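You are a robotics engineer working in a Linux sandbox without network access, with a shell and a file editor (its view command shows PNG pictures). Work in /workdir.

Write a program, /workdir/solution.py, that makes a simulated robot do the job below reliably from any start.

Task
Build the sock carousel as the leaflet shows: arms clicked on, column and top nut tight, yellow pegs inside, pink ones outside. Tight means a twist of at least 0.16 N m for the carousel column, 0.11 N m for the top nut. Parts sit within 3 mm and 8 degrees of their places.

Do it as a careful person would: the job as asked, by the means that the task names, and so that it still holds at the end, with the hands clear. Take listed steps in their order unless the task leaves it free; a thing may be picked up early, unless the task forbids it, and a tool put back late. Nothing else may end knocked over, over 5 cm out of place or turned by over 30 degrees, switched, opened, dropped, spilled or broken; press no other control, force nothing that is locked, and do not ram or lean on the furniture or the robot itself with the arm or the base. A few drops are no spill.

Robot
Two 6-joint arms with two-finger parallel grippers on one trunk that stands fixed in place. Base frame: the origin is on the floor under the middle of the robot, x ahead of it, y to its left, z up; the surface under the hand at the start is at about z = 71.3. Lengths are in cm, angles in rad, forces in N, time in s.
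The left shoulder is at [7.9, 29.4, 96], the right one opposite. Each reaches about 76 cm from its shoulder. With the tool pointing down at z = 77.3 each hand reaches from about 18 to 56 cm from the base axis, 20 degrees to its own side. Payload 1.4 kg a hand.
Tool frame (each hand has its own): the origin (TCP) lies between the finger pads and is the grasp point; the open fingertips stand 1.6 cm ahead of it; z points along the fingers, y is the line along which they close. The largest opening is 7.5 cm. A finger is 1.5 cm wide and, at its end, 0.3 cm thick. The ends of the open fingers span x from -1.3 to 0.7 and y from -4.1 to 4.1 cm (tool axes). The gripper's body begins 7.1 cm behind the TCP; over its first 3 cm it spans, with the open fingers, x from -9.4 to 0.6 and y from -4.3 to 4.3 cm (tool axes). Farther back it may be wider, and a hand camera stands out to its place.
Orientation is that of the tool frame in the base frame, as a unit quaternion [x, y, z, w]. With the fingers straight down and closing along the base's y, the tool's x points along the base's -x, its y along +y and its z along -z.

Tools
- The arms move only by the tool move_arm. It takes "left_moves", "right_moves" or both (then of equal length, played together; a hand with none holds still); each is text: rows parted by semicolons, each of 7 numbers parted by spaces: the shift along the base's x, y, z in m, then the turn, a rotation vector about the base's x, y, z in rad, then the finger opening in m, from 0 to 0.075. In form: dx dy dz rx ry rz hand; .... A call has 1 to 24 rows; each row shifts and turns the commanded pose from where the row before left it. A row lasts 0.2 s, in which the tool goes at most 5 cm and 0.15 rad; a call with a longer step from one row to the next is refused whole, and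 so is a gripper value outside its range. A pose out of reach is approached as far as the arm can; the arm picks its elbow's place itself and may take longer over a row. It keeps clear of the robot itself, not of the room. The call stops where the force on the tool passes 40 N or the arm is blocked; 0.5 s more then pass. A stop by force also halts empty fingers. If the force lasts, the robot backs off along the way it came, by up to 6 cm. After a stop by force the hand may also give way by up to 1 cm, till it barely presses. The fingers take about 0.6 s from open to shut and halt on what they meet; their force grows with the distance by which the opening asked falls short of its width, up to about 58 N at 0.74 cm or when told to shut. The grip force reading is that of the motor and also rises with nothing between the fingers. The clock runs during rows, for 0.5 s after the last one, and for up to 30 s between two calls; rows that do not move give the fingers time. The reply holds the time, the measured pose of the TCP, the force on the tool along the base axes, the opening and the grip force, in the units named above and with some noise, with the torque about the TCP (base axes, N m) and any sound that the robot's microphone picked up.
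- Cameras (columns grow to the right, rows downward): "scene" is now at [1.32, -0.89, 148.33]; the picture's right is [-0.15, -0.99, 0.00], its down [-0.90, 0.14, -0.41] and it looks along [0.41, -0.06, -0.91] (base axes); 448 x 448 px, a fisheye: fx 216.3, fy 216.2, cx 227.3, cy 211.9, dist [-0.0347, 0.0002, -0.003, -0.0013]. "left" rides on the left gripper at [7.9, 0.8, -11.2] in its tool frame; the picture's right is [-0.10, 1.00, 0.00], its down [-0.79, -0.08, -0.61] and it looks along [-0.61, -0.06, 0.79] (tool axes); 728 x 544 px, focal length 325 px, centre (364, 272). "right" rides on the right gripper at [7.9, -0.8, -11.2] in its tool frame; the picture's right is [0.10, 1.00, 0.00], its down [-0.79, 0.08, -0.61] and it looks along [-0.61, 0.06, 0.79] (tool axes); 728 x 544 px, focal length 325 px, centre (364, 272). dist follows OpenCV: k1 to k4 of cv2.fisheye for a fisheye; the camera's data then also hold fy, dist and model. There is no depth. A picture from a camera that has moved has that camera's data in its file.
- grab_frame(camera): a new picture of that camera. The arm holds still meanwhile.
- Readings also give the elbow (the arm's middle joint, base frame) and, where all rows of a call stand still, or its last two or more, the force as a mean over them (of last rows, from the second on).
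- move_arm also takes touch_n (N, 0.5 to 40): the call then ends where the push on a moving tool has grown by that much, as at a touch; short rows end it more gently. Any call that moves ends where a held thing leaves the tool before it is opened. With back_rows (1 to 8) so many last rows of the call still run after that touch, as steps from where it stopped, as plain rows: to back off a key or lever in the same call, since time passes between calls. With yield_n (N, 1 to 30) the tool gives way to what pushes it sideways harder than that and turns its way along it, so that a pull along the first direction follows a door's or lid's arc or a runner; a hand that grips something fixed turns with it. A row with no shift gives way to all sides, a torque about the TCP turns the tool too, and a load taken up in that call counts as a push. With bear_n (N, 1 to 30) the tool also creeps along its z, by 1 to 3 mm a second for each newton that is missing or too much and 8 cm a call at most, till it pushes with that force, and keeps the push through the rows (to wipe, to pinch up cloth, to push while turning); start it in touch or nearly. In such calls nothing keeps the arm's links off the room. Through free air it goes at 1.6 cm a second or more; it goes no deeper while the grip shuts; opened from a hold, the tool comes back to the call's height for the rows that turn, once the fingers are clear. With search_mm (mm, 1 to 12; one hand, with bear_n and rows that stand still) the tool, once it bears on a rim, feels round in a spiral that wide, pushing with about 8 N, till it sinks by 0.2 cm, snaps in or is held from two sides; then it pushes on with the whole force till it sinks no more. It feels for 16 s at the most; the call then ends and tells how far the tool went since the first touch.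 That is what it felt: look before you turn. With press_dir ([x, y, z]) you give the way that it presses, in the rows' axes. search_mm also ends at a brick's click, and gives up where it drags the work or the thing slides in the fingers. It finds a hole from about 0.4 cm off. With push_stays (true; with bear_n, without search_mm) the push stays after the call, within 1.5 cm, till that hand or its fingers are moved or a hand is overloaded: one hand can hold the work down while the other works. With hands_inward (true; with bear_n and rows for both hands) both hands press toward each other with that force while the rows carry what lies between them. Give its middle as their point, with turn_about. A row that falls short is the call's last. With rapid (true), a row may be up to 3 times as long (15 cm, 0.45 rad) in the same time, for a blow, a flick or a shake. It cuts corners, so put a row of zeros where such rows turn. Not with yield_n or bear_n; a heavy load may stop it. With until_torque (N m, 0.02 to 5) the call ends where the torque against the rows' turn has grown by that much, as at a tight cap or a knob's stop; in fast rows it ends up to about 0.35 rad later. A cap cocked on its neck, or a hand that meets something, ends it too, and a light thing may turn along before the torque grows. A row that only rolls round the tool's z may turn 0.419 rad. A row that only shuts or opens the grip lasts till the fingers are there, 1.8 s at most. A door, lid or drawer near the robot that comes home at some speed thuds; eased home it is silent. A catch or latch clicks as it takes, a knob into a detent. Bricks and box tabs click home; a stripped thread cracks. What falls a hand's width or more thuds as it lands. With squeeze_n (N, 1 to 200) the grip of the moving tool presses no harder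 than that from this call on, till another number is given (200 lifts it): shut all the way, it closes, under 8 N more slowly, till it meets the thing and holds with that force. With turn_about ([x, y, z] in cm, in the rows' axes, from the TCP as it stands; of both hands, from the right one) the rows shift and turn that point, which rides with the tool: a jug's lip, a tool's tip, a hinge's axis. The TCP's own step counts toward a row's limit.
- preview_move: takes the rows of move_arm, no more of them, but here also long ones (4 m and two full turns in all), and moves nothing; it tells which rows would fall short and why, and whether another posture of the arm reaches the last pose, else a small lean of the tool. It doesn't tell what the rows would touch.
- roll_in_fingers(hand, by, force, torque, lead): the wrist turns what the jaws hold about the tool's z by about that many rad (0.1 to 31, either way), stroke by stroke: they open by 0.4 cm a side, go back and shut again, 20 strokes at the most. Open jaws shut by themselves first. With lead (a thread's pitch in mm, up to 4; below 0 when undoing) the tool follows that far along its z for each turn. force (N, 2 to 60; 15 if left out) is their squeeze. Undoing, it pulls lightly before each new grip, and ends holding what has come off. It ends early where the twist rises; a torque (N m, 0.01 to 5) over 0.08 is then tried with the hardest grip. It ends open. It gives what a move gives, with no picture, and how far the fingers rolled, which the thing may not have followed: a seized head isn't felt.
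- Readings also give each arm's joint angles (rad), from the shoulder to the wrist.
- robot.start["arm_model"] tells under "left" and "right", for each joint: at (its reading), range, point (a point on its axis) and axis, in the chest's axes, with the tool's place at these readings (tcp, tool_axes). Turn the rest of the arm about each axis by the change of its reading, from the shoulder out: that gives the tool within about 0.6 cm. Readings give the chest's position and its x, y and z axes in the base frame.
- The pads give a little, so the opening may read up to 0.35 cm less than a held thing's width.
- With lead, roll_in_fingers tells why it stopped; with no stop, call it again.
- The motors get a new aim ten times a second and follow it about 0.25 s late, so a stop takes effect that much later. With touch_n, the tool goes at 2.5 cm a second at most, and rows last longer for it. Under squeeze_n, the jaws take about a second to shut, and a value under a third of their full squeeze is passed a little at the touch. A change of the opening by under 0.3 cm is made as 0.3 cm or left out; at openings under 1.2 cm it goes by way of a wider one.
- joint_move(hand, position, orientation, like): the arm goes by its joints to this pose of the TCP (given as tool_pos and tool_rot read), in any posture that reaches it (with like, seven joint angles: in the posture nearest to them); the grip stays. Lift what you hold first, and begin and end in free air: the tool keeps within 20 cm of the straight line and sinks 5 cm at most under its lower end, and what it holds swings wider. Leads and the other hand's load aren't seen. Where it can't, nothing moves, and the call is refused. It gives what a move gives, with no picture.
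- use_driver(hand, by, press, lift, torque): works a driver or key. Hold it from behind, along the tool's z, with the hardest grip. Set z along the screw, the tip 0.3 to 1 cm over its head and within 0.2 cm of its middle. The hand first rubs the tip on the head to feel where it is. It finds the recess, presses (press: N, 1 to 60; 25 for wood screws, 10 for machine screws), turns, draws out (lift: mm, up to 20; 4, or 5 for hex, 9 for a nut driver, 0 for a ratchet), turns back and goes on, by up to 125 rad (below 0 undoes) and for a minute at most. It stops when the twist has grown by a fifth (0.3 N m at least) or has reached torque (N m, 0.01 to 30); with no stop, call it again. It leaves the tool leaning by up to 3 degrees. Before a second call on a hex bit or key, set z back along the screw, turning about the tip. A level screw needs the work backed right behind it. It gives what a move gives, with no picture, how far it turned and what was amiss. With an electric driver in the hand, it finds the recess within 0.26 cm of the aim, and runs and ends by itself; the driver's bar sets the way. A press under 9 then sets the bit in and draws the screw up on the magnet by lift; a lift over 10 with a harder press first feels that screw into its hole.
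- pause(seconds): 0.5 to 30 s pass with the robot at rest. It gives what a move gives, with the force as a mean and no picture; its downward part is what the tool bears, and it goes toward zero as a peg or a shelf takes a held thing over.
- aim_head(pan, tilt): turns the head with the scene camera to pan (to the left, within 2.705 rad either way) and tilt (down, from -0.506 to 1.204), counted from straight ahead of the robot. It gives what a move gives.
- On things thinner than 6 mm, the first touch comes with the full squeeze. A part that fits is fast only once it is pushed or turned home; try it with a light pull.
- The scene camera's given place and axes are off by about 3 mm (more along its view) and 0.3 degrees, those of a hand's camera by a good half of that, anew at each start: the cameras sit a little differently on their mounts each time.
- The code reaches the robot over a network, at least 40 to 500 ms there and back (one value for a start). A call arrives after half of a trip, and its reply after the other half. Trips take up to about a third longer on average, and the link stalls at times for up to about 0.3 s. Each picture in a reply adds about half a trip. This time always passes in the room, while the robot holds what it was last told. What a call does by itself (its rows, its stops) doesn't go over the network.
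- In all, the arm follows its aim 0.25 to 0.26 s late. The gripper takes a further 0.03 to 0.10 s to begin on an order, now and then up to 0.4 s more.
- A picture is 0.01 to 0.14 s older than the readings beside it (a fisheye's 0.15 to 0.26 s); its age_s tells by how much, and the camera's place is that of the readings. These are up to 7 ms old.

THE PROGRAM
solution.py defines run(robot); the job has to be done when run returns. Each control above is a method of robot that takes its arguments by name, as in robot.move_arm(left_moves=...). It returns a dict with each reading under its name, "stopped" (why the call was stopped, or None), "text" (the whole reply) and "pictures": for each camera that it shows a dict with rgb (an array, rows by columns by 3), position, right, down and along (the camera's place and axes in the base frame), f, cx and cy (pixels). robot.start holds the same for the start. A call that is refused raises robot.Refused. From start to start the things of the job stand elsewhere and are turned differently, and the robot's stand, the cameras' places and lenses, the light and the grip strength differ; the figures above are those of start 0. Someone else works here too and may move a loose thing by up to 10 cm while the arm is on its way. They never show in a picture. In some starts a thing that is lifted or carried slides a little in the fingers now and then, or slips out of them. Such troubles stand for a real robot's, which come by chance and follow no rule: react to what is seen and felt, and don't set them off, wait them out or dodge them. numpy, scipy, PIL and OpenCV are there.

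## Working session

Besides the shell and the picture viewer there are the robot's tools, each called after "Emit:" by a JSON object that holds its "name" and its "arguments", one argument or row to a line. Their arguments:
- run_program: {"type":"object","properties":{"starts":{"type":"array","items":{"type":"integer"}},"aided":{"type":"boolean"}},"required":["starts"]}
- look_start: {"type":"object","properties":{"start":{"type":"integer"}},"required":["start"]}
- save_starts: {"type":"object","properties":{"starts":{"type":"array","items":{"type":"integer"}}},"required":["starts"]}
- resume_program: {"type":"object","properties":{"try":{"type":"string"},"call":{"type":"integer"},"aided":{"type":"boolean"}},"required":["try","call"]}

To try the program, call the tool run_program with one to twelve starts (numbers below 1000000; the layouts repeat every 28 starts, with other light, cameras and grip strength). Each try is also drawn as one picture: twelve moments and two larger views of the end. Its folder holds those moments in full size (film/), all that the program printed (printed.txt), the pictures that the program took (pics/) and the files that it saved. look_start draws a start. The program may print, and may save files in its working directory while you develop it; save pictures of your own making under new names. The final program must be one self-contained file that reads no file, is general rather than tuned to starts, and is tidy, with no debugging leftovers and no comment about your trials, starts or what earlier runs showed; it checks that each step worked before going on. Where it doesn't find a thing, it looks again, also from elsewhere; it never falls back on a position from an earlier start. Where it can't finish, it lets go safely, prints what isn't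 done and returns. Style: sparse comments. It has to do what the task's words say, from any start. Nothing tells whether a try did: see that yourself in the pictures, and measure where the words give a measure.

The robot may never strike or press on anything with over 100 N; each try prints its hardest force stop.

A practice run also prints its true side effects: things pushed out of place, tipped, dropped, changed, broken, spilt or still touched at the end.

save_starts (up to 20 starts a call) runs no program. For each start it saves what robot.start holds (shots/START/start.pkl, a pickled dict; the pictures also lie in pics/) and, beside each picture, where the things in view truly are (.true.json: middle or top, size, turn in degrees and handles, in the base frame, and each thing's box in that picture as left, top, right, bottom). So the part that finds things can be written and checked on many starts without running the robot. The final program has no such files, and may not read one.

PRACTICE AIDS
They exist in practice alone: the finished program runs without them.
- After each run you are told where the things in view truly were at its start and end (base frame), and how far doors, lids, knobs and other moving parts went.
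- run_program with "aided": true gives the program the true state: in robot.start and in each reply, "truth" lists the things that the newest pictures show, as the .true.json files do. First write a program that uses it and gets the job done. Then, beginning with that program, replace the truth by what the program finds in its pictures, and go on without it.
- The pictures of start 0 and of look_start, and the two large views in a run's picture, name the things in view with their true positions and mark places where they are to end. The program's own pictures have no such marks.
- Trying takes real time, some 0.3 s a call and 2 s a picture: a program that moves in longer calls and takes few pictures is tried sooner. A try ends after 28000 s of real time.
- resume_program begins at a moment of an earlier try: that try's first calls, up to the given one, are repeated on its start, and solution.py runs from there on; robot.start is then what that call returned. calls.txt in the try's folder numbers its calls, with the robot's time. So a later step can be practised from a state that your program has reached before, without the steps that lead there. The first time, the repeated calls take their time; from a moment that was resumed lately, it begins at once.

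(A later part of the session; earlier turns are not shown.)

```bash
cd /workdir && sed -n 1,380p dev/src/h_build.py
```

```text
# ---------------------------------------------------------------- the carousel

HUB_SEAT, NUT_SEAT = FOOT_TOP + COLLAR_TOP, FOOT_TOP + SPINDLE_TOP
ARM_SLOTS = about(Z, yaws(4, 2 * PI)) @ pose([PIN_RADIUS - PIN_HOLE, 0, HUB_TOP])
SAG = 0.065


@dataclass
class Fitting:
    """slots: where the parts of a kind belong, on the foot or on the hub. lip: the part's point that leads in.
    entry: its way from the first touch to the seat. weights: how much each miss counts then. rest: where it is let go."""
    slots: np.ndarray
    lip: tuple
    entry: float
    weights: np.ndarray
    rest: float = 0.0

    @property
    def hover(self):
        return self.entry - self.rest + 1.8


def tolerating(*slack, on_pin=False):
    """A pin that is pushed sideways turns with the hub, so such a miss also counts as a turn."""
    weights = np.diag(1 / np.array(slack))
    weights[5, 1] = -on_pin * weights[5, 5] / PIN_RADIUS
    return weights


ROUND = tolerating(0.08, 0.08, 0.3, 0.04, 0.04, 1)
SQUARE = tolerating(0.07, 0.3, 0.15, 0.05, 0.05, 0.025, on_pin=True)
FITTINGS = {COLUMN: Fitting(pose([FOOT_TOP * Z]), (0, 0, 0), STUD_TOP - FOOT_TOP, ROUND, 0.4),
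            HUB: Fitting(pose([HUB_SEAT * Z]), (0, 0, 0), COLUMN_TOP - COLLAR_TOP, ROUND),
            ARM: Fitting(ARM_SLOTS, (PIN_HOLE, 0, 0), PIN_TOP - HUB_TOP,
                         tolerating(0.055, 0.07, 0.3, 0.04, 0.04, 0.045, on_pin=True)),
            NUT: Fitting(pose([NUT_SEAT * Z]), (0, 0, 0), COLUMN_TOP - SPINDLE_TOP, ROUND, 0.6),
            **{kind: Fitting(ARM_SLOTS @ pose([PEG_HOLES[colour], 0, ARM_TOP - PEG_NECK]), (0, 0, 0), PEG_NECK,
                             tolerating(0.15, 0.04, 0.3, 0.05, 0.06, 0.06)) for colour, kind in PEGS.items()}}
ON_HUB = (ARM, *PEGS.values())


def find_arm(picture, guess, hole):
    """Fits an arm of the carousel that may lie a good way from guess."""
    def best(frames, count):
        return sorted(frames, key=lambda frame: -agreement(picture, ARM.shape, frame, 3))[:count]
    trials = best([guess @ pose([hole, 0.16 * across, 0], 0.04 * turn * Z) @ pose(-hole * X)
                   for across, turn in product(range(-5, 6), range(-3, 4))], 3)
    trials = [best(trial @ pose(np.outer(np.linspace(-1, 1, 13), X)), 1)[0] for trial in trials]
    prior = stiffness([0.15] * 3 + [0.025] * 3)
    return max((fit([picture], ARM.shape, trial, prior, reaches=(4, 3, 2, 2)) for trial in trials + [guess]),
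               key=lambda result: result.met)


class Carousel:
    """What has been built. filled lists kinds with their slots' numbers. The hub spins and rocks on its spindle, and
    each arm keeps the skew with which it has clicked on."""

    def __init__(self, place):
        self.frame, self.filled, self.unchecked = pose([*place[:2], TABLE]), [], []
        self.spun, self.skews, self.lost = np.eye(4), np.zeros(4), False
        self.update()

    def update(self):
        self.stem, self.rotor = Shape().add(FOOT.shape, UPRIGHT), Shape().add(DISC, UPRIGHT).add(PINS, UPRIGHT)
        for kind, index in self.filled:
            if kind in (COLUMN, ARM, NUT):
                (self.rotor if kind is ARM else self.stem).add(kind.shape, self.seat(kind, index))

    def add(self, kind, index):
        self.filled.append((kind, index))
        self.unchecked.append((kind, index))
        self.update()

    def remove(self, kind, index):
        self.filled.remove((kind, index))
        self.skews[index] *= kind is not ARM
        self.update()

    def count(self, kind):
        return (kind is FOOT) + sum(other is kind for other, _ in self.filled)

    @property
    def hub(self):
        return self.frame @ pose(HUB_SEAT * Z) @ self.spun

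    def seat(self, kind, index):
        pin = ARM_SLOTS[index] @ pose(PIN_HOLE * X)
        return pin @ about(Z, self.skews[index] * (kind in ON_HUB)) @ inverse(pin) @ FITTINGS[kind].slots[index]

    def slot(self, kind, index):
        return (self.hub if kind in ON_HUB else self.frame) @ self.seat(kind, index)

    def pegs(self):
        return [(kind.shape, self.slot(kind, index)) for kind, index in self.filled if kind in PEGS.values()]

    def bodies(self):
        return [(self.stem, self.frame)] + [(self.rotor, self.hub)] * self.count(HUB) + self.pegs()

    def rockings(self):
        """The hub as it was, level, and sagging to its heavy side."""
        level = about(Z, heading(self.spun[:3, 0]))
        heavy = sum((ARM_SLOTS[index, :3, 0] for kind, index in self.filled if kind is ARM), np.zeros(3))
        sagging = level @ pose(1.6 * SAG * Z, SAG * np.cross(Z, unit(heavy)))
        return [self.spun, level] + [sagging] * bool(length(heavy) > 0.5) if self.count(ARM) else [level]

    def fit_stem(self, picture, frame):
        prior = stiffness([0.4, 0.4, 0.12, 0.006, 0.006, 0.01])
        others = [(shape, frame @ inverse(self.frame) @ place) for shape, place in self.bodies()[1:]]
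        return fit([picture.covered(others, 0.15)], self.stem, frame, prior, reaches=(8, 6, 4, 3, 2, 2))

    def locate(self, picture, turn=0.0):
        """Finds the foot, and the hub, which may have spun by turn; gives the foot's pose as this picture has it."""
        stem = self.fit_stem(picture, self.frame)
        if stem.met < 0.5 and stem.count > 40:
            stem = max(stem, self.fit_stem(picture, snap(picture, FOOT, self.frame, 3)), key=lambda result: result.met)
            if stem.met < 0.35:
                self.lost = True
                raise Trouble('the carousel is not where it was')
        elif stem.met < 0.5:
            stem.frame = self.frame
        LAST[:] = stem, None
        self.frame = pose([*stem.frame[:2, 3], TABLE])
        if not self.count(HUB):
            return stem.frame
        seat, scene = stem.frame @ pose(HUB_SEAT * Z), picture.covered([(self.stem, stem.frame)], -0.02)
        turns = np.arange(-int(turn / 0.025), int(turn / 0.025) + 1) * 0.025
        trials = [(agreement(scene, self.rotor, seat @ about(Z, angle) @ rocking, 3) - 0.05 * min(abs(angle), 0.5),
                   seat @ about(Z, angle) @ rocking) for rocking in self.rockings()[:3 if turn else 1] for angle in turns]
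        scene = scene.covered([(shape, seat @ self.spun @ inverse(self.hub) @ frame) for shape, frame in self.pegs()]
                              * (turn < 0.3), 0.1)
        prior = stiffness([0.1, 0.1, 0.1, *[0.03 if self.count(ARM) else 0.003] * 2, 0.04 if turn else 0.012])
        rotor = max((fit([scene], self.rotor, frame, prior, nudge(frame, np.r_[seat[:3, 3] - frame[:3, 3], 0, 0, 0]),
                         (4, 3, 2, 2)) for _, frame in sorted(trials, key=lambda trial: -trial[0])[:4]),
                    key=lambda result: result.met)
        self.spun = inverse(seat) @ rotor.frame
        LAST[1] = rotor
        return stem.frame

    def seen_slot(self, picture, foot, kind, index):
        """A slot's pose in a picture that has the foot there. A peg's is taken from its own arm."""
        drift = foot @ inverse(self.frame)
        if kind not in PEGS.values():
            return drift @ self.slot(kind, index)
        scene = picture.covered([(self.stem, foot)] + [(shape, drift @ frame) for shape, frame in self.pegs()], 0.1)
        arm = find_arm(scene, drift @ self.slot(ARM, index), PEG_HOLES[kind.colour])
        trace('   arm', arm.met, arm.count, gap(arm.frame, drift @ self.slot(ARM, index)))
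        LAST[2:] = [arm]
        if arm.met < 0.4:
            raise Trouble('the arm for the %s is not to be made out' % kind.name)
        return arm.frame @ inverse(self.seat(ARM, index)) @ self.seat(kind, index)

    def sight(self, picture, kind, index, turn=0.0):
        return self.seen_slot(picture, self.locate(picture, turn), kind, index)

    def inspect(self, picture, foot, kind, index):
        """How far above its seat a fitted part stands: inf if it is missing, nan if this picture cannot tell."""
        try:
            seat, lip = self.seen_slot(picture, foot, kind, index), FITTINGS[kind].lip
        except Trouble:
            return np.nan
        others = [(entry[0].shape, foot @ inverse(self.frame) @ self.slot(*entry)) for entry in self.filled if entry != (kind, index)]
        scene = picture.covered([(FOOT.shape, foot)] + others, -0.02).tinted(kind.colour)
        trials = shifted(seat, np.outer(np.arange(0, FITTINGS[kind].entry, 0.15), Z))
        start = max(trials, key=lambda frame: agreement(scene, kind.shape, frame, 3))
        result = fit([scene], kind.shape, start, stiffness([0.06, 0.06, 0.2, 0.02, 0.02, 0.02]), reaches=(4, 3, 2, 2))
        points = carry(result.frame, 0.8 * cloud(kind.shape, 0.4) + 0.2 * kind.shape.middle)
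        shown = scene.shows(points)
        colour = picture.masks[kind.colour][picture.index(points[shown])].sum() / (shown.sum() + 1)
        height = point(result.frame - seat, lip)[2]
        trace('inspect', kind.name, index, height, 'met', result.met, result.count, 'colour', colour, shown.mean())
        if shown.mean() < 0.2 or result.count < 20:
            return np.nan
        return height if result.met > 0.4 and colour > 0.3 else np.inf if colour < 0.3 else np.nan


LAST = []


# ---------------------------------------------------------------- building

def regard_load(hand, picture):
    """Finds how the part sits in the fingers; it can slide and swivel between the pads."""
    load, pads = hand.load, hand.here @ pose(0.7 * Z)
    shape, scene, last = load.kind.shape, picture.tinted(load.kind.colour), hand.here @ load.seat

    def fit_from(start, centre):
        arm = lever(pads[:3, 3] - centre[:3, 3])
        prior = arm.T @ stiffness([0.2, 0.06, 0.15, 0.02, 0.06, 0.02], pads[:3, :3]) @ arm
        return fit([scene], shape, start, prior, centre, (7, 5, 4, 3, 2, 2))
    result = fit_from(last, hand.here @ load.taken)
    if result.met < 0.7:
        slips = [pads @ pose([0.3 * x, 0, 0.3 * z], 0.1 * turn * Y) @ inverse(pads) @ last
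                 for x, z, turn in product(range(-3, 4), repeat=3)]
        slips.sort(key=lambda frame: -agreement(scene, shape, frame, 4))
        other = max((fit_from(slip, slip) for slip in slips[:5]), key=lambda option: option.met)
        if other.met > result.met + 0.1:
            result, load.taken = other, inverse(hand.here) @ other.frame
    load.seat = inverse(hand.here) @ result.frame
    trace('   held', result.met, result.count, load.seat[:3, 3])
    return result.met


# offsets along and across the line of sight, in tolerances
PECKS = [(0, 0), (0, 0), (0, 0), (0, 1.2), (0, -1.2), (1.7, 0), (-1.7, 0), (1.7, 1.2), (-1.7, -1.2), (1.7, -1.2), (-1.7, 1.2),
         (0, 2.4), (0, -2.4)]
SWEEP = 1.8


@dataclass
class Thread:
    """knob: the height at which the part is turned; twist: the reading at which it is tight, joint friction included."""
    knob: float
    strokes: int
    twist: float


THREADS = {COLUMN: Thread(7.5, 7, 0.42), NUT: Thread(2.2, 12, 0.36)}


def cheapest(moves):
    return min((move.cost for move in moves), default=np.inf)


class Builder(Workplace):
    def confirm(self, picture, part, guess, planned, slack):
        """The motion that takes the part from planned to where this picture has it, near guess."""
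        kind, corners = part.kind, carry(part.frame, part.kind.shape.corners)
        others = [(other.kind.shape, guess @ inverse(kind.like(part.frame, guess)) @ other.frame)
                  for other in self.map.parts if other is not part and length(other.middle - part.middle) < 15
                  and other.kind.shape.hides(carry(inverse(other.frame), corners), point(inverse(other.frame), picture.eye)).any()]
        scene = picture.covered(others, 0.05)
        sighting = judge(scene, kind, guess, 0, 0.2)
        if sighting.fit.met < 0.65:
            sighting = max(sighting, judge(scene, kind, snap(scene, kind, guess, 1.5), 0, 0.2), key=lambda one: one.fit.met)
        inside = coverage(scene, kind, sighting.fit.frame)[1]
        frame = shifted(sighting.frame, point(sighting.fit.frame - sighting.frame, kind.shape.middle))
        trace('confirm', kind.name, sighting.fit.met, sighting.fit.count, inside, gap(frame, planned), gap(frame, sighting.frame)[:3])
        if part not in self.map.parts or sighting.fit.met < 0.45 or sighting.fit.met + inside < 1.05:
            part.merit *= 0.8
        elif self.map.agrees(replace(part, frame=frame), planned, slack):
            return kind.like(frame, planned) @ inverse(planned)
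        else:
            self.map.put(kind, shifted(sighting.frame, (part.rest - sighting.frame)[2, 3] * Z), 0.6, part)
        raise Trouble('the %s is not where it was' % kind.name)

    def approach(self, move, way, opening):
        """Comes to within way of a grip and looks at the part again; gives the motion that mends the plan."""
        hand, part, planned = move.hand, move.part, move.part.frame
        self.travel(hand, hand.joints_for(shifted(move.source @ move.grip.frames[0], way)), opening)
        picture = self.scan(hand)
        picture.camera, guess = hand.here @ hand.lens(), part.frame
        for seen, relative, _ in picture.view.notes:
            if seen is part:
                guess = shifted(guess, point(picture.camera @ relative - guess, part.kind.shape.middle))
        return self.confirm(picture, part, guess, planned, 1.3)

    def pick(self, move):
        hand, part, grip, width = move.hand, move.part, move.grip.frames[0], move.grip.widths[0]
        planned, tool = part.frame, move.source @ grip
        motion = self.approach(move, -6 * tool[:3, 2], width + 1.9)
        hand.settle(motion @ tool @ pose(-2.4 * Z), 0.3, 3)
        tool = self.confirm(hand.look(), part, motion @ planned, motion @ planned, 0.5) @ motion @ tool
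        if not hand.slide(tool, 0.8):
            raise Trouble('something is in the way of the %s' % part.kind.name)
        hand.settle(tool, 0.3, 3)
        trace('pick miss', gap(tool, hand.here))
        hand.stay(1, 0, squeeze_n=200)
        self.map.parts.remove(part)
        step = gap(inverse(hand.here) @ tool, UPRIGHT) * [1, 0, 1, 0, 1, 0]
        seat = pose(step[:3], step[3:]) @ inverse(grip)
        hand.load = Load(part.kind, seat, seat, width, move)
        hand.check_load()
        hand.slide(shifted(hand.here, 4 * Z))
        hand.check_load()

    def drag(self, move):
        hand, part = move.hand, move.part
        tool = self.approach(move, 4 * Z, 0.0) @ move.source @ move.grip.frames[0]
        hand.settle(shifted(tool, 1.3 * Z), 0.25, 3)
        hand.slide(tool, 0.4, push=2)
        start = hand.here
        trace('drag from', gap(start, tool), hand.force, near(hand.robot, part.kind.name, part.middle, 8))
        hand.slide(shifted(tool, move.way / move.share), 0.6, push=2.5)
        self.map.put(part.kind, shifted(part.frame, move.share * (hand.here - start)[:3, 3] * (X + Y)), 0.55, part)
        trace('drag to', gap(hand.here, tool), hand.force, move.way)
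        hand.slide(shifted(hand.here, 4 * Z), 0.8)
        self.scan(hand)
        trace('dragged', near(hand.robot, part.kind.name, part.middle, 8))

    def let_go(self, hand, way):
        hand.stay(2, hand.load.width + 1.2)
        hand.load = None
        hand.slide(shifted(hand.here, 1.5 * unit(way)), 0.8)
        hand.slide(shifted(hand.here, way - 1.5 * unit(way)))

    def set_down(self, hand, target):
        kind = hand.load.kind
        self.travel(hand, hand.joints_for(shifted(target, 3 * Z) @ inverse(hand.load.seat)))
        hand.check_load()
        regard_load(hand, hand.look())
        tool = target @ inverse(hand.load.seat)
        hand.settle(shifted(tool, 0.7 * Z), 0.15, 3)
        hand.slide(shifted(tool, -0.15 * Z), 0.4)
        frame = shifted(target, ((hand.here @ hand.load.seat)[:3, 3] - target[:3, 3]) * (X + Y))
        self.map.put(kind, frame, 0.7)
        self.let_go(hand, -6 * hand.here[:3, 2] if hand.here[2, 2] > -0.54 else 5 * Z)
        self.scan(hand)

    def aim_load(self, hand, index, turn, free=True):
        """Looks at the carousel, and at the load while that hangs free; gives the pose of the load's slot."""
        hand.check_load()
        picture, kind = hand.look(), hand.load.kind
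        if free and regard_load(hand, picture) < 0.5:
            raise Trouble('the %s is not held as it should be' % kind.name)
        held = hand.here @ hand.load.seat
        picture.cover(kind.shape, held, 0.1)
        slot = kind.like(self.carousel.sight(picture, kind, index, turn), held)
        debug(hand, picture, held, slot)
        return slot

    def line_up(self, hand, index, offset):
        """Brings the load's lip to just above the rim of its slot, offset from where that is seen; gives this rim."""
        fitting = FITTINGS[hand.load.kind]
        for look in range(4):
            rim = shifted(self.aim_load(hand, index, 0.2 * (look == 0)), fitting.entry * Z + offset) @ pose(fitting.lip)
            tip = hand.load.seat @ pose(fitting.lip)
            aim = tip, rim, 0.45, fitting.weights
            miss = length(hand.miss(*aim)[0])
            trace('   miss', hand.miss(*aim)[0])
            if look and miss < 0.8 + 0.25 * look:
                break
            if miss > 4:
                hand.settle(shifted(rim, 0.55 * Z) @ inverse(tip), 0.3, 2)
            hand.trim(*aim)
        return rim

    def enter(self, hand, index):
        """Dips the load past the rim of its slot. Where it lands on the rim, that shows how far off the seen distance is."""
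        load, fitting = hand.load, FITTINGS[hand.load.kind]
        error, steps = np.zeros(3), np.zeros((2, 3))
        for peck in PECKS:
            rim, tip = self.line_up(hand, index, error + peck @ steps), load.seat @ pose(fitting.lip)
            hand.dip(tip, (hand.here @ tip - rim)[2, 3] + 0.85)
            trace('dip', (rim - hand.here @ tip)[2, 3], hand.force, near(hand.robot, load.kind.name.split()[-1], rim[:3, 3], 5))
            slot = self.aim_load(hand, index, 0.1, False)
            sunk = (slot @ pose(fitting.lip) - hand.here @ tip)[2, 3] + fitting.entry
            trace('sunk', sunk, error)
            if min(sunk + error[2], (rim - hand.here @ tip)[2, 3]) > 0.3:
                return shifted(slot, error)
            sight = unit((rim - hand.here @ hand.lens())[:3, 3])
            error = -sight * np.clip(sunk, -0.4, 0.4) * sight[2] / (sight[2] ** 2 + 0.05)
            steps = unit(np.array([sight * (X + Y), np.cross(Z, sight)]))
            steps /= length(steps @ rim[:3, :2] @ fitting.weights[:2, :2])[:, None]
            hand.slide(shifted(hand.here, 0.8 * Z), 0.5)
        raise Trouble('the %s does not go in' % load.kind.name)

    def square(self, hand, index, slot):
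        """Turns an arm on its pin until it points straight out, since it stays as it clicks on."""
        lip = pose(FITTINGS[ARM].lip)
        tip = hand.load.seat @ lip
        for _ in range(4):
            aim = tip, nudge(hand.here @ tip, gap(slot @ lip, hand.here @ tip) * [0, 0, 0, 1, 1, 1]), 0, SQUARE
            trace('square', hand.miss(*aim)[0], hand.force)
            if abs(hand.miss(*aim)[0][5]) < 1:
                break
            hand.trim(*aim, tries=2)
            slot = self.aim_load(hand, index, 0.1, False)
        return slot

    @staticmethod
    def click(hand, tool):
        """Presses harder and harder until the snap is heard."""
        joints = np.tile(hand.joints_for(tool), (2, 1))
        for push in (6, 12, 17, 22, 27, 32):
            if 'snap' in hand.heard or not hand.follow(joints, push):
                break
            trace('push', push, hand.force, hand.heard)
        hand.relax()
```

```bash
cd /workdir && sed -n 380,740p dev/src/h_build.py; cat dev/final_main.py; ls dev dev/src
```

```text
        hand.relax()
        return 'snap' in hand.heard

    def press(self, hand, tool):
        """Pushes a peg down through its tight hole, little harder than it needs and slanting toward the foot."""
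        way, push = 0.02 * (self.carousel.frame - tool)[:3, 3] * (X + Y) - Z, 6
        for _ in range(16):
            before = (hand.here - tool)[2, 3]
            hand.slide(shifted(tool, max(before - 1, -1) * Z), 0.5, push=push, way=way)
            after = (hand.here - tool)[2, 3]
            trace('press', push, after, hand.force, near(hand.robot, 'peg', tool[:3, 3], 2), tr(hand.robot, 'column'))
            if before - after < 0.25:
                if after < 0.05 * (push - 6) or push > 16:
                    break
                push += 3
        hand.relax()
        return after

    def mount(self, move):
        hand, kind, index = move.hand, move.part.kind, move.index
        fitting, carousel = FITTINGS[kind], self.carousel
        self.travel(hand, hand.joints_for(shifted(move.target, fitting.hover * Z) @ inverse(hand.load.seat)))
        hand.heard = ''
        slot = self.enter(hand, index)
        tool = shifted(slot, fitting.rest * Z) @ inverse(hand.load.seat)
        if kind is ARM:
            left = (self.square(hand, index, slot) - hand.here @ hand.load.seat) @ [*fitting.lip, 1]
            if not self.click(hand, shifted(hand.here, left[2] * Z)):
                raise Trouble('the arm does not click')
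            carousel.skews[index] = -gap(self.aim_load(hand, index, 0.1, False), hand.here @ hand.load.seat)[5]
            trace('skew', carousel.skews * 57.3)
        elif kind not in PEGS.values():
            hand.slide(tool, 0.6, push=2)
        elif self.press(hand, tool) > fitting.entry - 1.5:
            raise Trouble('the %s has stuck' % kind.name)
        trace('seated', gap(hand.here, tool), hand.force, near(hand.robot, kind.name.split()[-1], slot[:3, 3], 3))
        self.let_go(hand, 4.5 * Z)
        carousel.add(kind, index)
        self.check(hand, PI / 4 if kind is HUB else 0.4)

    def check(self, hand=None, turn=0.4):
        """Makes sure that the unchecked parts sit home, looking again from elsewhere where a picture leaves doubt."""
        carousel = self.carousel
        heights = {entry: [] for entry in carousel.unchecked}
        for look in range(6):
            if look or not hand:
                hand = self.face_carousel(carousel.unchecked)
            picture = hand.look()
            foot = carousel.locate(picture, turn)
            debug(hand, picture)
            for kind, index in list(carousel.unchecked):
                limit = 0.2 + (FITTINGS[kind].rest + 0.3) * (kind in THREADS and kind not in self.tight)
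                height, seen = carousel.inspect(picture, foot, kind, index), heights[kind, index]
                seen += [height] * (not np.isnan(height))
                if height < limit:
                    carousel.unchecked.remove((kind, index))
                elif len(seen) > 1 and min(seen[-2:]) == np.inf:
                    carousel.unchecked.remove((kind, index))
                    carousel.remove(kind, index)
                    self.tight.discard(kind)
                    raise Trouble('the %s has not stayed in its place' % kind.name)
                elif len(seen) > 1 and max(seen[-2:]) < np.inf:
                    self.push_home(kind, index, seen[-1])
                    seen.clear()
                    break
            if not carousel.unchecked:
                return
        print('Not seen to sit home:', ', '.join(kind.name for kind, _ in carousel.unchecked))
        carousel.unchecked = []

    def face_carousel(self, entries):
        """Takes a hand to where its camera sees these parts from the side."""
        spots = np.array([point(self.carousel.slot(kind, index), kind.shape.middle + Z) for kind, index in entries])
        options = []
        for hand in self.hands:
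            joints, shows = self.viewpoints(hand, spots, np.ones(len(spots)), 300)
            sights = spots.mean(0) - hand.camera(joints, 0.0, hand.errors)[:, :3, 3]
            scores = shows.sum(1) - 0.1 * length(sights) - 2 * np.abs(unit(sights)[:, 2] + 0.65)
            options += [(score, hand, stop) for score, stop in zip(scores, joints)]
        _, hand, joints = max(options, key=lambda option: option[0] + 0.7 * self.random.random())
        self.travel(hand, joints)
        return hand

    def push_home(self, kind, index, height):
        """Presses a part that stands proud with the shut fingertips."""
        if kind in THREADS:
            self.tight.discard(kind)
            return
        top = pose({HUB: (1.0, 0, HUB_TOP), ARM: (PIN_HOLE + 1.2, 0, ARM_TOP)}.get(kind, (0, 0, PEG_TOP)))
        spots = shifted(self.carousel.slot(kind, index) @ top, (height + 1.2) * Z) @ about(Z, yaws(24, 2 * PI))
        heights, options = self.heights(), []
        for hand in self.hands:
            costs, frames = self.access(hand, spots, TOUCHES, heights, False)
            options += zip(costs + 4 * TOUCHES.costs, [hand] * len(costs), frames @ TOUCHES.frames)
        cost, hand, tool = min(options, key=lambda option: option[0])
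        if not np.isfinite(cost):
            raise Trouble('no hand can press the %s home' % kind.name)
        self.travel(hand, hand.joints_for(shifted(tool, 3 * Z)), 0.0)
        tool = shifted(tool, (self.aim_at(hand, kind, index, 0.2) @ top - spots[0])[:3, 3])
        hand.settle(shifted(tool, (height + 0.8) * Z), 0.15, 3)
        hand.heard = ''
        (self.click if kind is ARM else self.press)(hand, tool)
        hand.slide(shifted(hand.here, 4 * Z))

    def screw(self, kind):
        """Turns the part down stroke by stroke, and tightens it once it stops."""
        carousel, thread, opening = self.carousel, THREADS[kind], GRIPS[kind].widths[0] + 2.8
        hand = min(self.hands, key=lambda other: length(other.shoulder[:3, 3] - carousel.frame[:3, 3]))
        knob = FITTINGS[kind].slots[0] @ pose(thread.knob * Z)
        facing = heading(carousel.frame[:3, 3] - hand.shoulder[:3, 3])

        def come_over():
            self.travel(hand, hand.joints_for(tool_pose(point(carousel.frame @ knob, 5 * Z), facing, 0, -SWEEP)), opening)
            picture = hand.look()
            tool = tool_pose((carousel.locate(picture, PI / 4) @ knob)[:3, 3], facing)
            debug(hand, picture)
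            hand.settle(shifted(tool, 2.5 * Z) @ about(Z, -SWEEP), 0.2, 2)
            return tool
        tool = come_over()
        for count in range(thread.strokes + 10):
            level = shifted(tool, (0.1 + FITTINGS[kind].rest * max(0, 1 - count / thread.strokes)) * Z)
            if self.stroke(hand, level, opening, kind):
                continue
            hand.slide(shifted(hand.here, 4 * Z))
            tool = come_over()
            if self.tighten(hand, tool, opening, thread.twist):
                self.tight.add(kind)
                hand.slide(shifted(hand.here, 5 * Z))
                return
        raise Trouble('the %s does not get tight' % kind.name)

    @staticmethod
    def stroke(hand, tool, opening, kind):
        """Half a turn with a light grip; tells whether the part ran freely."""
        hand.slide(tool @ about(Z, -SWEEP))
        hand.stay(1, 0, squeeze_n=22)
        if hand.width < opening - 3.5:
            hand.stay(1, opening)
            raise Trouble('there is nothing to turn')
        rolls = np.linspace(-SWEEP, SWEEP, 15)[1:]
        free = hand.follow(hand.joints_for(tool @ about(Z, rolls)), 2, rapid=True, until_torque=0.11) and hand.torque[2] < 0.2
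        trace('stroke', free, hand.joints[5], hand.torque, hand.force, hand.width, (hand.here - tool)[:3, 3], (hand.reply['stopped'] or '')[:70],
              tr(hand.robot, kind.name.split()[-1])[-1:])
        hand.stay(1, opening)
        if free:
            hand.follow(hand.joints_for(tool @ about(Z, rolls[::-1] - 0.25)), rapid=True)
        return free

    @staticmethod
    def tighten(hand, tool, opening, twist):
        """Winds the wrist up little by little with a firm grip, leaning on the part; tells whether it bore the twist."""
        start = tool @ about(Z, -SWEEP)
        hand.slide(start)
        hand.settle(start, 0.2, 2)
        hand.stay(1, 0, squeeze_n=200)
        start, tight = hand.here, False
        for roll in np.arange(0, 0.5, 0.015):
            hand.follow(hand.joints_for(start @ about(Z, [roll, roll])), 8)
            trace('tighten', roll, hand.joints[5], hand.torque, hand.force, tr(hand.robot, 'column', 'nut', 'foot'), hand.heard)
            tight = hand.torque[2] > twist
            if tight or roll > 0.15 and hand.torque[2] < 0.17:
                break
        hand.follow(np.tile(hand.joints, (2, 1)) - 0.01 * np.eye(6)[5])
        hand.stay(2, opening)
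        return tight

    def add(self, kind):
        if not self.search(kind, 1, 12):
            raise Trouble('the %s is not to be seen' % kind.name)
        move = (not self.carousel.count(ARM) and self.rescue()) or self.choose(kind)
        for again in (True, True, False):
            if move.spin:
                trace('spin', move.spin)
                self.turn_hub(move.spin)
                move = self.choose(kind, again)
        self.carry_out(move)

    def carry_out(self, move):
        trace('move', move.part.kind.name, move.cost, move.hand.name, move.grip.leans, move.grip.costs, move.grip.widths, move.index, move.part.middle)
        if not move.grip.widths[0]:
            return self.drag(move)
        self.pick(move)
        if move.index is None:
            self.set_down(move.hand, move.target)
        else:
            self.mount(move)

    def put_back(self, hand):
        """Sets the load down where it came from, or else on a free spot."""
        load, heights = hand.load, self.heights()
        source = load.move.source
        for frame in [source, *self.stages(load.kind, source, heights)]:
            cost, target = self.access(hand, variants(load.kind, frame), load.move.grip, heights, False)
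            if np.isfinite(cost[0]) and heights.clearance(carry(frame, cloud(load.kind.shape, 0.8)) + 0.2 * Z) >= 0.3:
                return self.set_down(hand, target[0])
        raise Trouble('no room to put the %s down' % load.kind.name)

    def recover(self):
        """Empties the hands, lifts them clear and takes stock."""
        for hand in self.hands:
            kind, low = hand.load and hand.load.kind, self.heights().clearance(carry(hand.here, hand.points())) < 2
            if kind and not hand.holds():
                hand.stay(2, max(hand.width, hand.load.width) + 1.2)
                hand.load = None
            if low:
                hand.slide(shifted(hand.here, 4 * Z), 0.8)
            if hand.load:
                self.put_back(hand)
            elif kind:
                self.scan(hand)
                self.search(kind, self.loose(kind), 5)
        if self.carousel and self.carousel.lost:
            self.park(self.hands)
            self.carousel.frame = snap(self.overview(), FOOT, self.carousel.frame, 13)
            self.carousel.lost = False

    def attempt(self, step, *arguments):
        """Tries a step until it goes through."""
        for self.doubt in range(8):
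            try:
                if self.doubt:
                    self.recover()
                return step(*arguments)
            except (Trouble, self.robot.Refused) as trouble:
                print('Trying again:', trouble)
                trace('TROUBLE', trouble)
        raise Trouble('too many setbacks')

    def look_round(self):
        self.take_in(self.overview(), 0.3)
        for hand in self.hands:
            self.survey(hand, 8)
        for kind in KINDS[:-1]:
            self.search(kind, kind.count, 4)
        if not self.map.sure(FOOT):
            raise Trouble('the foot is not to be seen')
        foot = self.map.sure(FOOT)[0]
        self.map.parts.remove(foot)
        self.carousel = Carousel(foot.middle)

    def next_step(self):
        """Does the next thing that the leaflet asks for; tells whether all is built and checked."""
        if not self.carousel:
            return self.look_round()
        if self.carousel.unchecked:
            return self.check()
        for kind in FITTINGS:
            if self.loose(kind):
                return self.add(kind)
            if kind in THREADS and kind not in self.tight:
                return self.screw(kind)
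        self.carousel.unchecked = list(self.carousel.filled)
        self.check()
        return len(self.tight) == len(THREADS)

    def build(self):
        for _ in range(70):
            if self.attempt(self.next_step):
                return self.park(self.hands)
            checkpoint(self)
        raise Trouble('it takes too many steps')

    def give_up(self):
        """Puts down what is held, draws the hands back and tells what is left to do."""
        for step in (self.recover, lambda: self.park(self.hands)):
            try:
                step()
            except (Trouble, self.robot.Refused):
                pass
        left = ['%s (%d)' % (kind.name, self.loose(kind)) for kind in FITTINGS if self.loose(kind)]
        left += ['tightening the ' + kind.name for kind in THREADS if kind not in self.tight]
        return ', '.join(left) or 'the last check'

    def endings(self, kind, spins):
        """For each hand and grip, the best way to hold a part at a free slot, with the hub spun by one of spins."""
        carousel, grips, best = self.carousel, GRIPS[kind], {}
        free = [index for index in range(kind.count) if (kind, index) not in carousel.filled]
        spun = carousel.spun
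        for angle in spins:
            carousel.spun = about(Z, angle) @ spun
            heights = self.heights()
            goals = np.array([variants(kind, shifted(carousel.slot(kind, index), FITTINGS[kind].rest * Z)) for index in free])
            for hand in self.hands:
                costs, targets = self.access(hand, goals.reshape(-1, 4, 4), grips, heights, False, max(4, FITTINGS[kind].hover + 0.4))
                costs += grips.costs + (SPIN + 0.2 * abs(angle)) * bool(angle) + self.doubt * self.random.random(len(costs))
                for k in np.flatnonzero(np.isfinite(costs)):
                    index = free[length(goals[:, 0, :3, 3] - targets[k][:3, 3]).argmin()]
                    if (hand, k) not in best or costs[k] < best[hand, k].cost:
                        best[hand, k] = Move(costs[k], None, hand, grips[[k]], None, targets[k], index, angle)
        carousel.spun = spun
        return list(best.values())

    def choose(self, kind, may_spin=True):
        """The next move toward fitting a part of this kind: straight, else by a new grip, else by clearing room."""
        may_spin = may_spin and kind in ON_HUB and self.carousel.count(ARM)
        ends = self.endings(kind, wrap(yaws(12, 2 * PI)) if may_spin else [0.0])
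        if not ends:
            raise Trouble('no hand can put the %s in its place' % kind.name)
        parts = {part: self.heights(part) for part in self.map.sure(kind)[:self.loose(kind)]}
        moves = [move for part, heights in parts.items() for move in self.direct(part, ends, heights)]
        if cheapest(moves) > DETOUR + 2.5 + self.doubt:
            for part, heights in parts.items():
                def onward(frame):
                    moved = replace(part, frame=frame)
                    costs = [cheapest(self.direct(moved, ends, heights)), FAR + self.remoteness(moved.middle)]
                    if kind in PEGS.values() and not moved.upright:
                        costs += [12 + self.pick_costs(hand, moved, RAISING, heights)[0].min() for hand in self.hands]
                    return min(costs)
                moves += self.detours(part, onward)
                if cheapest(moves) > 9:
                    moves += self.shifts(part, onward)
        for part in parts:
            if cheapest(moves) >= FAR:
                moves += self.clearings(part)
        if not moves:
            raise Trouble('no hand can take hold of the %s' % kind.name)
        return min(moves, key=lambda move: move.cost)

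    def rescue(self):
        """A move for a part that the finished carousel would shut in, if there is one."""
        for part in self.map.parts:
            if part.kind in (NUT, *ON_HUB) and length(part.middle - self.carousel.frame[:3, 3]) < 24:
                outlook = self.outlook(part)
                moves = self.detours(part, outlook) if outlook(part.frame) > 4 else []
                if cheapest(moves) < FAR:
                    return min(moves, key=lambda move: move.cost)
        return None

    def turn_hub(self, angle):
        """Leads an arm round between the open fingers, by as much of angle as a hand can."""
        carousel, heights, options = self.carousel, self.heights(), []
        surroundings = Heights(self.ground)
        turns = carousel.frame @ about(Z, np.linspace(0, angle, 13)) @ inverse(carousel.frame)
        for hand, (kind, index) in product(self.hands, carousel.filled):
            if kind is ARM:
                frame = carousel.slot(ARM, index)
                for cost, grip in zip(self.access(hand, frame[None], STRADDLES, heights, False)[0] + STRADDLES.costs, STRADDLES.frames):
                    joints = hand.joints_for(shifted(turns[:, None] @ frame @ grip, np.outer([0, 4], Z)))
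                    steps = np.cumprod(surroundings.arm_clearance(hand, joints, hand_points(3.5)).min(1) >= 1).sum()
                    options.append((cost - 0.5 * steps, steps, hand, index, grip))
        cost, steps, hand, index, grip = min(options, key=lambda option: option[0])
        if not np.isfinite(cost) or steps < 3:
            raise Trouble('no hand can turn the hub')
        self.travel(hand, hand.joints_for(shifted(carousel.slot(ARM, index) @ grip, 4 * Z)), 3.5)
        tool = self.aim_at(hand, ARM, index, 0.2) @ grip
        hand.settle(shifted(tool, 2.5 * Z), 0.3, 2)
        hand.slide(tool)
        angle *= (steps - 1) / 12
        arc = carousel.frame @ about(Z, np.linspace(0, angle, int(abs(angle) / 0.1) + 2)) @ inverse(carousel.frame) @ tool
        joints = hand.joints_for(arc)
        hand.follow(joints[np.cumprod(hand.leeway(joints) > -0.02) > 0])
        carousel.spun = about(Z, angle) @ carousel.spun
        hand.slide(shifted(hand.here, 4 * Z))
        self.aim_at(hand, ARM, index, 0.4)

    def aim_at(self, hand, kind, index, turn):
        picture = hand.look()
        slot = self.carousel.sight(picture, kind, index, turn)
        debug(hand, picture)
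        return slot


def run(robot):
    builder = None
    try:
        builder = Builder(robot)
        builder.build()
        print('The carousel is built.')
    except (Trouble, robot.Refused) as trouble:
        print('Stopped: %s. Not done: %s.' % (trouble, builder.give_up() if builder else 'everything'))
dev:
a.png
an1.py
armdb.py
b.png
ba0.py
ba1.pkl
ba1.py
base.py
brief.py
build.py
calfit.py
calls.py
coarse.pkl
colstat.py
devrun.py
dips.py
ed.py
events.py
explore1.py
explore2.py
explore3.py
explore4.py
explore5.py
explore6.py
film.py
final.py
final_main.py
fit0.py
go
jl.py
kin.py
lay.py
lay0.png
lay1.png
lib.py
looks47_1.pkl
looks47_2.pkl
looks47_3.pkl
looks47_3_699.pkl
looks47_3_739.pkl
looks47_3_894.pkl
looks47_5.pkl
models0.py
near.py
notes.py
ortho.py
ov.py
ov0.py
ovs.py
p
pegdb.py
play.pkl
plot.py
pnp.py
pnp6.pkl
pnp7.1.pkl
pnp7.10.pkl
pnp7.17.pkl
py
rect.py
replay.py
sheet.py
sim.py
simall
src
src047
sum.py
survey.py
survey0.png
survey1.png
survey2.png
t_a.py
t_lie.py
t_map.py
t_play.py
t_play2.py
t_room.py
t_yaw.py
tr
truth.pkl
truthdb.py
txt.py
x1.py
x10.py
x2.py
x3.py
x4.py
x5.py
x6.py
x7.py
x8.py
x9.py
xlib.py
zoom.py

dev/src:
a_geom.py
b_shapes.py
c_vision.py
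d_arm.py
e_space.py
f_hand.py
g_job.py
h_build.py
```

```bash
cd /workdir && cat dev/src/e_space.py dev/src/a_geom.py
```

```text
# ---------------------------------------------------------------- free space

def skin(solid, sides, spacing):
    """Points over the side faces of a lofted solid."""
    levels, points = solid.reshape(-1, sides, 3), []
    for low, high in zip(levels, levels[1:]):
        for outline in np.linspace(low, high, int(np.ceil(abs(high[0, 2] - low[0, 2]) / spacing)) + 1):
            for a, b in zip(outline, np.roll(outline, -1, 0)):
                points.append(np.linspace(a, b, int(np.ceil(length(b - a) / spacing)), endpoint=False))
    points = np.vstack(points)
    return points[np.unique(np.round(points / (0.4 * spacing)), axis=0, return_index=True)[1]]


def cloud(shape, spacing):
    return np.vstack([skin(solid, (solid[:, 2] == solid[0, 2]).sum(), spacing) for solid in shape.solids])


def box_points(low, high, spacing):
    ticks = [np.linspace(a, b, int(np.ceil((b - a) / spacing)) + 1) for a, b in zip(low, high)]
    points = np.stack(np.meshgrid(*ticks), -1).reshape(-1, 3)
    return points[((points == low) | (points == high)).any(1)]


FINGER_POINTS = {side: np.vstack([skin(solid, 4, spacing) for solid, spacing in zip(finger.solids, (0.6, 0.8, 1.1, 1.6))])
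                 for side, finger in FINGERS.items()}
BODY_POINTS = np.vstack([box_points((-10.3, -5, -8.6), (0.6, 5, -5.9), 1.7),
                         carry(pose([8.6, 0, -12], -0.66 * Y), box_points((-1.25, -2.1, -1.25), (1.25, 2.1, 1.25), 1.4)),
                         np.linspace((-1, 0, -13), (7, 0, -12), 6),
                         *[ring(3.2, z, 8) - 4.4 * X for z in (-11, -14, -17)]])
MOTOR_POINTS = box_points((-10.5, -3.2, -4.5), (3.2, 3.2, 2.3), 3.5)
BALL = 4 * np.array([X, -X, Y, -Y, -Z])
WIDE = 7.5
MARGINS = (0.1, 0.3, 0.6, 1.0, 2.0)


def hand_points(opening, load=None):
    fingers = [points + side * opening / 2 * Y for side, points in FINGER_POINTS.items()]
    return np.vstack(fingers + [BODY_POINTS] + ([] if load is None else [load]))


class Heights:
    """The height of whatever stands on each spot, widened by each of MARGINS."""
    STEP, CORNER, SIZE = 0.2, np.array([-20.0, -95.0]), (600, 900)

    def __init__(self, ground, bodies=()):
        self.top = ground.copy()
        for shape, frame in bodies:
            for solid in shape.solids:
                points = carry(frame, solid)
                cells = (points[:, :2] - self.CORNER) / self.STEP
                low = np.floor(cells.min(0)).astype(int).clip(0, np.array(self.SIZE) - 1)
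                patch = self.top[low[0]:int(cells[:, 0].max()) + 2, low[1]:int(cells[:, 1].max()) + 2]
                mask = np.zeros(patch.shape, np.uint8)
                if mask.size:
                    cv2.fillConvexPoly(mask, cv2.convexHull(np.int32((cells - low)[:, ::-1] * 16)), 1, cv2.LINE_8, 4)
                    patch[mask > 0] = np.maximum(patch[mask > 0], points[:, 2].max())
        self.layers = np.array([cv2.dilate(self.top, cv2.getStructuringElement(
            cv2.MORPH_ELLIPSE, (2 * int(margin / self.STEP + 0.1) + 1,) * 2)) for margin in MARGINS])

    @classmethod
    def ground(cls, room, arms):
        spots = np.dstack(np.meshgrid(*map(np.arange, cls.SIZE), indexing='ij')) * cls.STEP + cls.CORNER
        table, sheet = ((spots - frame[:2, 3]) @ frame[:2, :2] for frame in (room.table, room.leaflet))
        top = np.where((table[..., 0] < room.low[0] - 8) | (table[..., 1] > room.high[1] + 2), TABLE + 5, TABLE)
        leaning = (sheet[..., 0] > -0.4) & (sheet[..., 1] > -LEAFLET_HALF - 0.5)
        slope = TABLE + np.minimum(0.9 + LEAFLET_TOP / LEAFLET_DEPTH * sheet[..., 0], 30)
        top[leaning] = np.maximum(top, slope)[leaning]
        top[(table[..., 0] > room.high[0] - 0.5) | (table[..., 1] < room.low[1] + 0.5)] = 250
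        top[(spots[..., 0] < 16.3) & (np.abs(spots[..., 1]) < 43.5)] = 86.5
        for arm in arms:
            top[length(spots - arm.shoulder[:2, 3]) < 6] = 100
        top[length(spots) < 7] = 250
        return np.float32(top)

    def clearance(self, points):
        """The largest of MARGINS by which a set of points keeps clear, or 0; over the last two axes."""
        cells = np.round((points[..., :2] - self.CORNER) / self.STEP).astype(int).clip(0, np.array(self.SIZE) - 1)
        index, best = cells[..., 0] * self.SIZE[1] + cells[..., 1], np.zeros(points.shape[:-2])
        for margin, layer in zip(MARGINS, self.layers):
            top = layer.ravel()[index]
            need = np.where(top > TABLE, margin, min(margin, 0.1))
            best[(points[..., 2] > top + need).all(-1)] = margin
        return best

    def arm_clearance(self, arm, joints, points):
        links = arm.links(np.nan_to_num(joints))
        limbs = [carry(links[3], BALL)] + [point(links[2], share * FOREARM * Z)[..., None, :] + BALL for share in (0.4, 0.7)]
        every = np.concatenate([carry(links[-1], points), carry(links[4], MOTOR_POINTS)] + limbs, -2)
        return self.clearance(every) * (arm.leeway(joints) > 0)


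# ---------------------------------------------------------------- ways to hold a part

@dataclass
class Grips:
    """Tool poses in a part's frame, with the width held and the lean away from straight above."""
    frames: np.ndarray
    widths: np.ndarray
    leans: np.ndarray
    costs: np.ndarray

    def __getitem__(self, index):
        return Grips(self.frames[index], self.widths[index], self.leans[index], self.costs[index])

    def __add__(self, other):
        return Grips(*map(np.concatenate, zip(vars(self).values(), vars(other).values())))

    def openings(self, play):
        return np.minimum(self.widths + play * (self.widths > 0), WIDE)


def pinches(place, width, leans, floor=-9.0, pad=(-0.2, 0, 0.7), turn=0.0, cost=0.0):
    """Grips that put a spot of the pads on place; the fingertips stay above floor."""
    leans = np.radians(leans)
    frames = pose(place, turn * Z) @ about(Y, PI - leans) @ pose(-np.array(pad))
    frames[:, 2, 3] += np.maximum(0, floor - carry(frames, FINGERS[1].solids[0])[..., 2].min(1))
    return Grips(frames, np.full(len(leans), width), leans, cost + 0.5 * leans ** 2)


def touches(leans, rolls):
    """Grips that put the lowest spot of the shut fingertips on the origin."""
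    leans, rolls = np.radians(list(product(leans, rolls))).T
    frames = about(Y, PI - leans) @ about(Z, rolls)
    tips = carry(frames, oblong(0.57, 0.3, 1.6, -0.13))
    share = np.exp(-20 * tips[..., 2:])
    frames[:, :3, 3] = -(share * tips).sum(1) / share.sum(1)
    return Grips(frames, 0 * leans, leans, 0.5 * leans ** 2)


def head_pinches(leans, turn):
    """Fingertip grips on the head of a peg that lies on either of its sides; with no turn they point toward its tip."""
    grips = []
    for (rest, _, _), width in zip(PEG_RESTS[1:], (1.98, 1.38)):
        frame = shifted(lying_at(PEGS['pink'], rest, 0, np.zeros(3)), -TABLE * Z)
        grips.append(pinches(point(frame, 4.65 * Z), width, leans, 0.2, TIPS, heading(-frame[:3, 2]) + turn))
        grips[-1].frames = inverse(frame) @ grips[-1].frames
    return grips[0] + grips[1]


def variants(kind, frame):
    """The poses that are the same to a gripper."""
    return frame @ about(Z, yaws(1 if kind is ARM else 2 if kind in PEGS.values() else 36, 2 * PI))


FLAT_LEANS = [-30, -15, 0, 10, 20, 30, 40, 46, 52, 57]
STEEP_LEANS = [-90, -75, -60, -50, -40, -30, -15, 0, 10, 20, 30, 40, 50, 60, 68, 75, 90]
TIPS = (-0.1, 0, 1.2)
PEG_GRIPS = (pinches((0, 0, 4.8), 1.38, STEEP_LEANS[5:-3], PEG_NECK + 0.35)
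             + pinches((0, 0, 4.8), 1.98, STEEP_LEANS[5:-3], PEG_NECK + 0.35, turn=PI / 2, cost=2.5))
PEG_GRIPS.costs += np.minimum(4 * (PEG_GRIPS.leans - 0.25) ** 2, 2.5)
GRIPS = {COLUMN: (pinches((0, 0, 7.0), 2.64, [0], pad=(0, 0, 0.8))
                  + pinches((0, 0, 5.5), 2.64, [lean for lean in STEEP_LEANS if abs(lean) > 25], pad=(-0.4, 0, 0.6))),
         HUB: pinches((0, 0, 0.5), 5.8, FLAT_LEANS, 0.2),
         NUT: pinches((0, 0, 1.0), 2.85, FLAT_LEANS, 0.5),
         ARM: (pinches((PIN_HOLE + 0.2, 0, 0.5), 1.8, FLAT_LEANS, 0.2)
               + pinches((PIN_HOLE + 0.8, 0, 0.5), 1.8, FLAT_LEANS, 0.2, turn=PI, cost=0.9)),
         **dict.fromkeys(PEGS.values(), PEG_GRIPS)}
# further grips that only serve to move a part about on the table
RAISING = head_pinches([42, 47, 52, 57], 0) + head_pinches([-32, -27], PI)
CROSS_LEANS = [side * lean for side in (-1, 1) for lean in (50, 70, 90, 110, 130)]
SPARE_GRIPS = {COLUMN: [pinches((0, 0, 4.5), 2.64, [-130, -115, -102, 102, 115, 130], pad=(-0.4, 0, 0.6))]
               + [pinches((0, 0, z), 2.64, CROSS_LEANS, pad=TIPS, cost=0.7) for z in (2.2, 4.5, 6.8)],
               HUB: [pinches((-0.9, 0, 0.7), 5.65, FLAT_LEANS[-4:], 0.2, TIPS, cost=0.7)],
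               NUT: [pinches((-0.3, 0, 1.5), 2.75, FLAT_LEANS[-6:] + [62], 0.5, TIPS, cost=0.7)],
               ARM: [pinches((x, 0, 0.5), 1.8, FLAT_LEANS[1::2], 0.2, turn=turn) for x in (-1.5, 1, 3.8) for turn in (0, PI)]
               + [pinches((4.3 * side, 0, 0.6), 1.8, FLAT_LEANS[-4:], 0.2, TIPS, PI * (side > 0), 0.7) for side in (-1, 1)],
               **dict.fromkeys(PEGS.values(), [RAISING, head_pinches([0, 25], 0), head_pinches([0, 25, 47], PI)])}
TOUCHES = touches([0], [0]) + touches([15, 30, 40, 46, 52], [0, -60, 60])
LONG_TOUCHES = TOUCHES + touches([46, 52, 57], [-90, 90])
# where and how the shut fingertips drag a flat part, and the share of their way that it follows
HANDLES = {HUB: [(np.array([HUB_TOP * Z]), TOUCHES, 1), (ring(0.9, HUB_TOP + 0.3, 6), LONG_TOUCHES, 0.6)],
           NUT: [(ring(2.0, NUT_TOP - 0.4, 12), LONG_TOUCHES, 1), (ring(0.7, NUT_TOP, 8), LONG_TOUCHES, 0.4)],
           ARM: [(np.outer(list(PEG_HOLES.values()), X) + ARM_TOP * Z, TOUCHES, 1)]}
STRADDLES = pinches((2, 0, 0.2), 2.4, [-15, 0, 15, 30, 45]) + pinches((2, 0, 0.2), 2.4, [-15, 0, 15, 30, 45], turn=PI)


@dataclass
class Move:
    """Carrying a part with one grip from source to target; index is its slot, unless it is only set down again."""
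    cost: float
    part: Part
    hand: 'Hand'
    grip: Grips
    source: np.ndarray
    target: np.ndarray
    index: int = None
    spin: float = 0.0
    share: float = 1.0

    @property
    def way(self):
        return self.share * (self.target - self.source)[:3, 3]


"""Builds the sock carousel: column, hub, four arms, top nut, yellow pegs inside, pink pegs outside.

Lengths are in cm and angles in rad. A pose is a 4 x 4 matrix in the base frame.
"""
import copy
from contextlib import suppress
from dataclasses import dataclass, field, replace
from itertools import product

import cv2
import numpy as np
from scipy.spatial.transform import Rotation

PI = np.pi
X, Y, Z = np.eye(3)
TABLE = 74.0


# ---------------------------------------------------------------- geometry

def spin(vector):
    vector = np.asarray(vector, float)
    return Rotation.from_rotvec(vector.reshape(-1, 3)).as_matrix().reshape(vector.shape[:-1] + (3, 3))


def angles(matrix):
    return Rotation.from_matrix(matrix.reshape(-1, 3, 3)).as_rotvec().reshape(matrix.shape[:-1])


def pose(at=(0, 0, 0), turn=(0, 0, 0)):
    out = np.zeros(np.broadcast_shapes(np.shape(at), np.shape(turn))[:-1] + (4, 4))
    out[..., :3, :3], out[..., :3, 3], out[..., 3, 3] = spin(turn), at, 1
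    return out


def about(axis, angle):
    return pose(turn=np.multiply.outer(angle, axis))


def inverse(frame):
    return np.linalg.inv(frame)


def carry(frame, points):
    return points @ np.swapaxes(frame[..., :3, :3], -1, -2) + frame[..., None, :3, 3]


def point(frame, local):
    return frame[..., :3, :3] @ np.asarray(local, float) + frame[..., :3, 3]


def nudge(frame, step):
    """Shifts a pose and turns it about its own origin, both along the base axes."""
    step = np.asarray(step, float)
    out = pose(frame[..., :3, 3] + step[..., :3], step[..., 3:])
    out[..., :3, :3] = out[..., :3, :3] @ frame[..., :3, :3]
    return out


def shifted(frame, shift):
    return pose(shift) @ frame


def gap(frame, origin):
    """The step that nudges origin into frame."""
    turn = frame[..., :3, :3] @ np.swapaxes(origin[..., :3, :3], -1, -2)
    return np.concatenate([frame[..., :3, 3] - origin[..., :3, 3], angles(turn)], -1)


def length(vector):
    return np.linalg.norm(vector, axis=-1)


def unit(vector):
    return vector / (length(vector)[..., None] + 1e-12)


def skew(vector):
    return np.swapaxes(np.cross(vector[..., None, :], np.eye(3)), -1, -2)


def lever(arm):
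    """Takes a step about one point to the same step about the point that lies arm away."""
    out = np.tile(np.eye(6), arm.shape[:-1] + (1, 1))
    out[..., :3, 3:] = -skew(arm)
    return out


def both(rotation):
    out = np.zeros(rotation.shape[:-2] + (6, 6))
    out[..., :3, :3] = out[..., 3:, 3:] = rotation
    return out


def heading(vector):
    return np.arctan2(vector[..., 1], vector[..., 0])


def wrap(angle, period=2 * PI):
    return (angle + period / 2) % period - period / 2


def outward(angle):
    return np.stack([np.cos(angle), np.sin(angle), np.zeros_like(angle)], -1)
```

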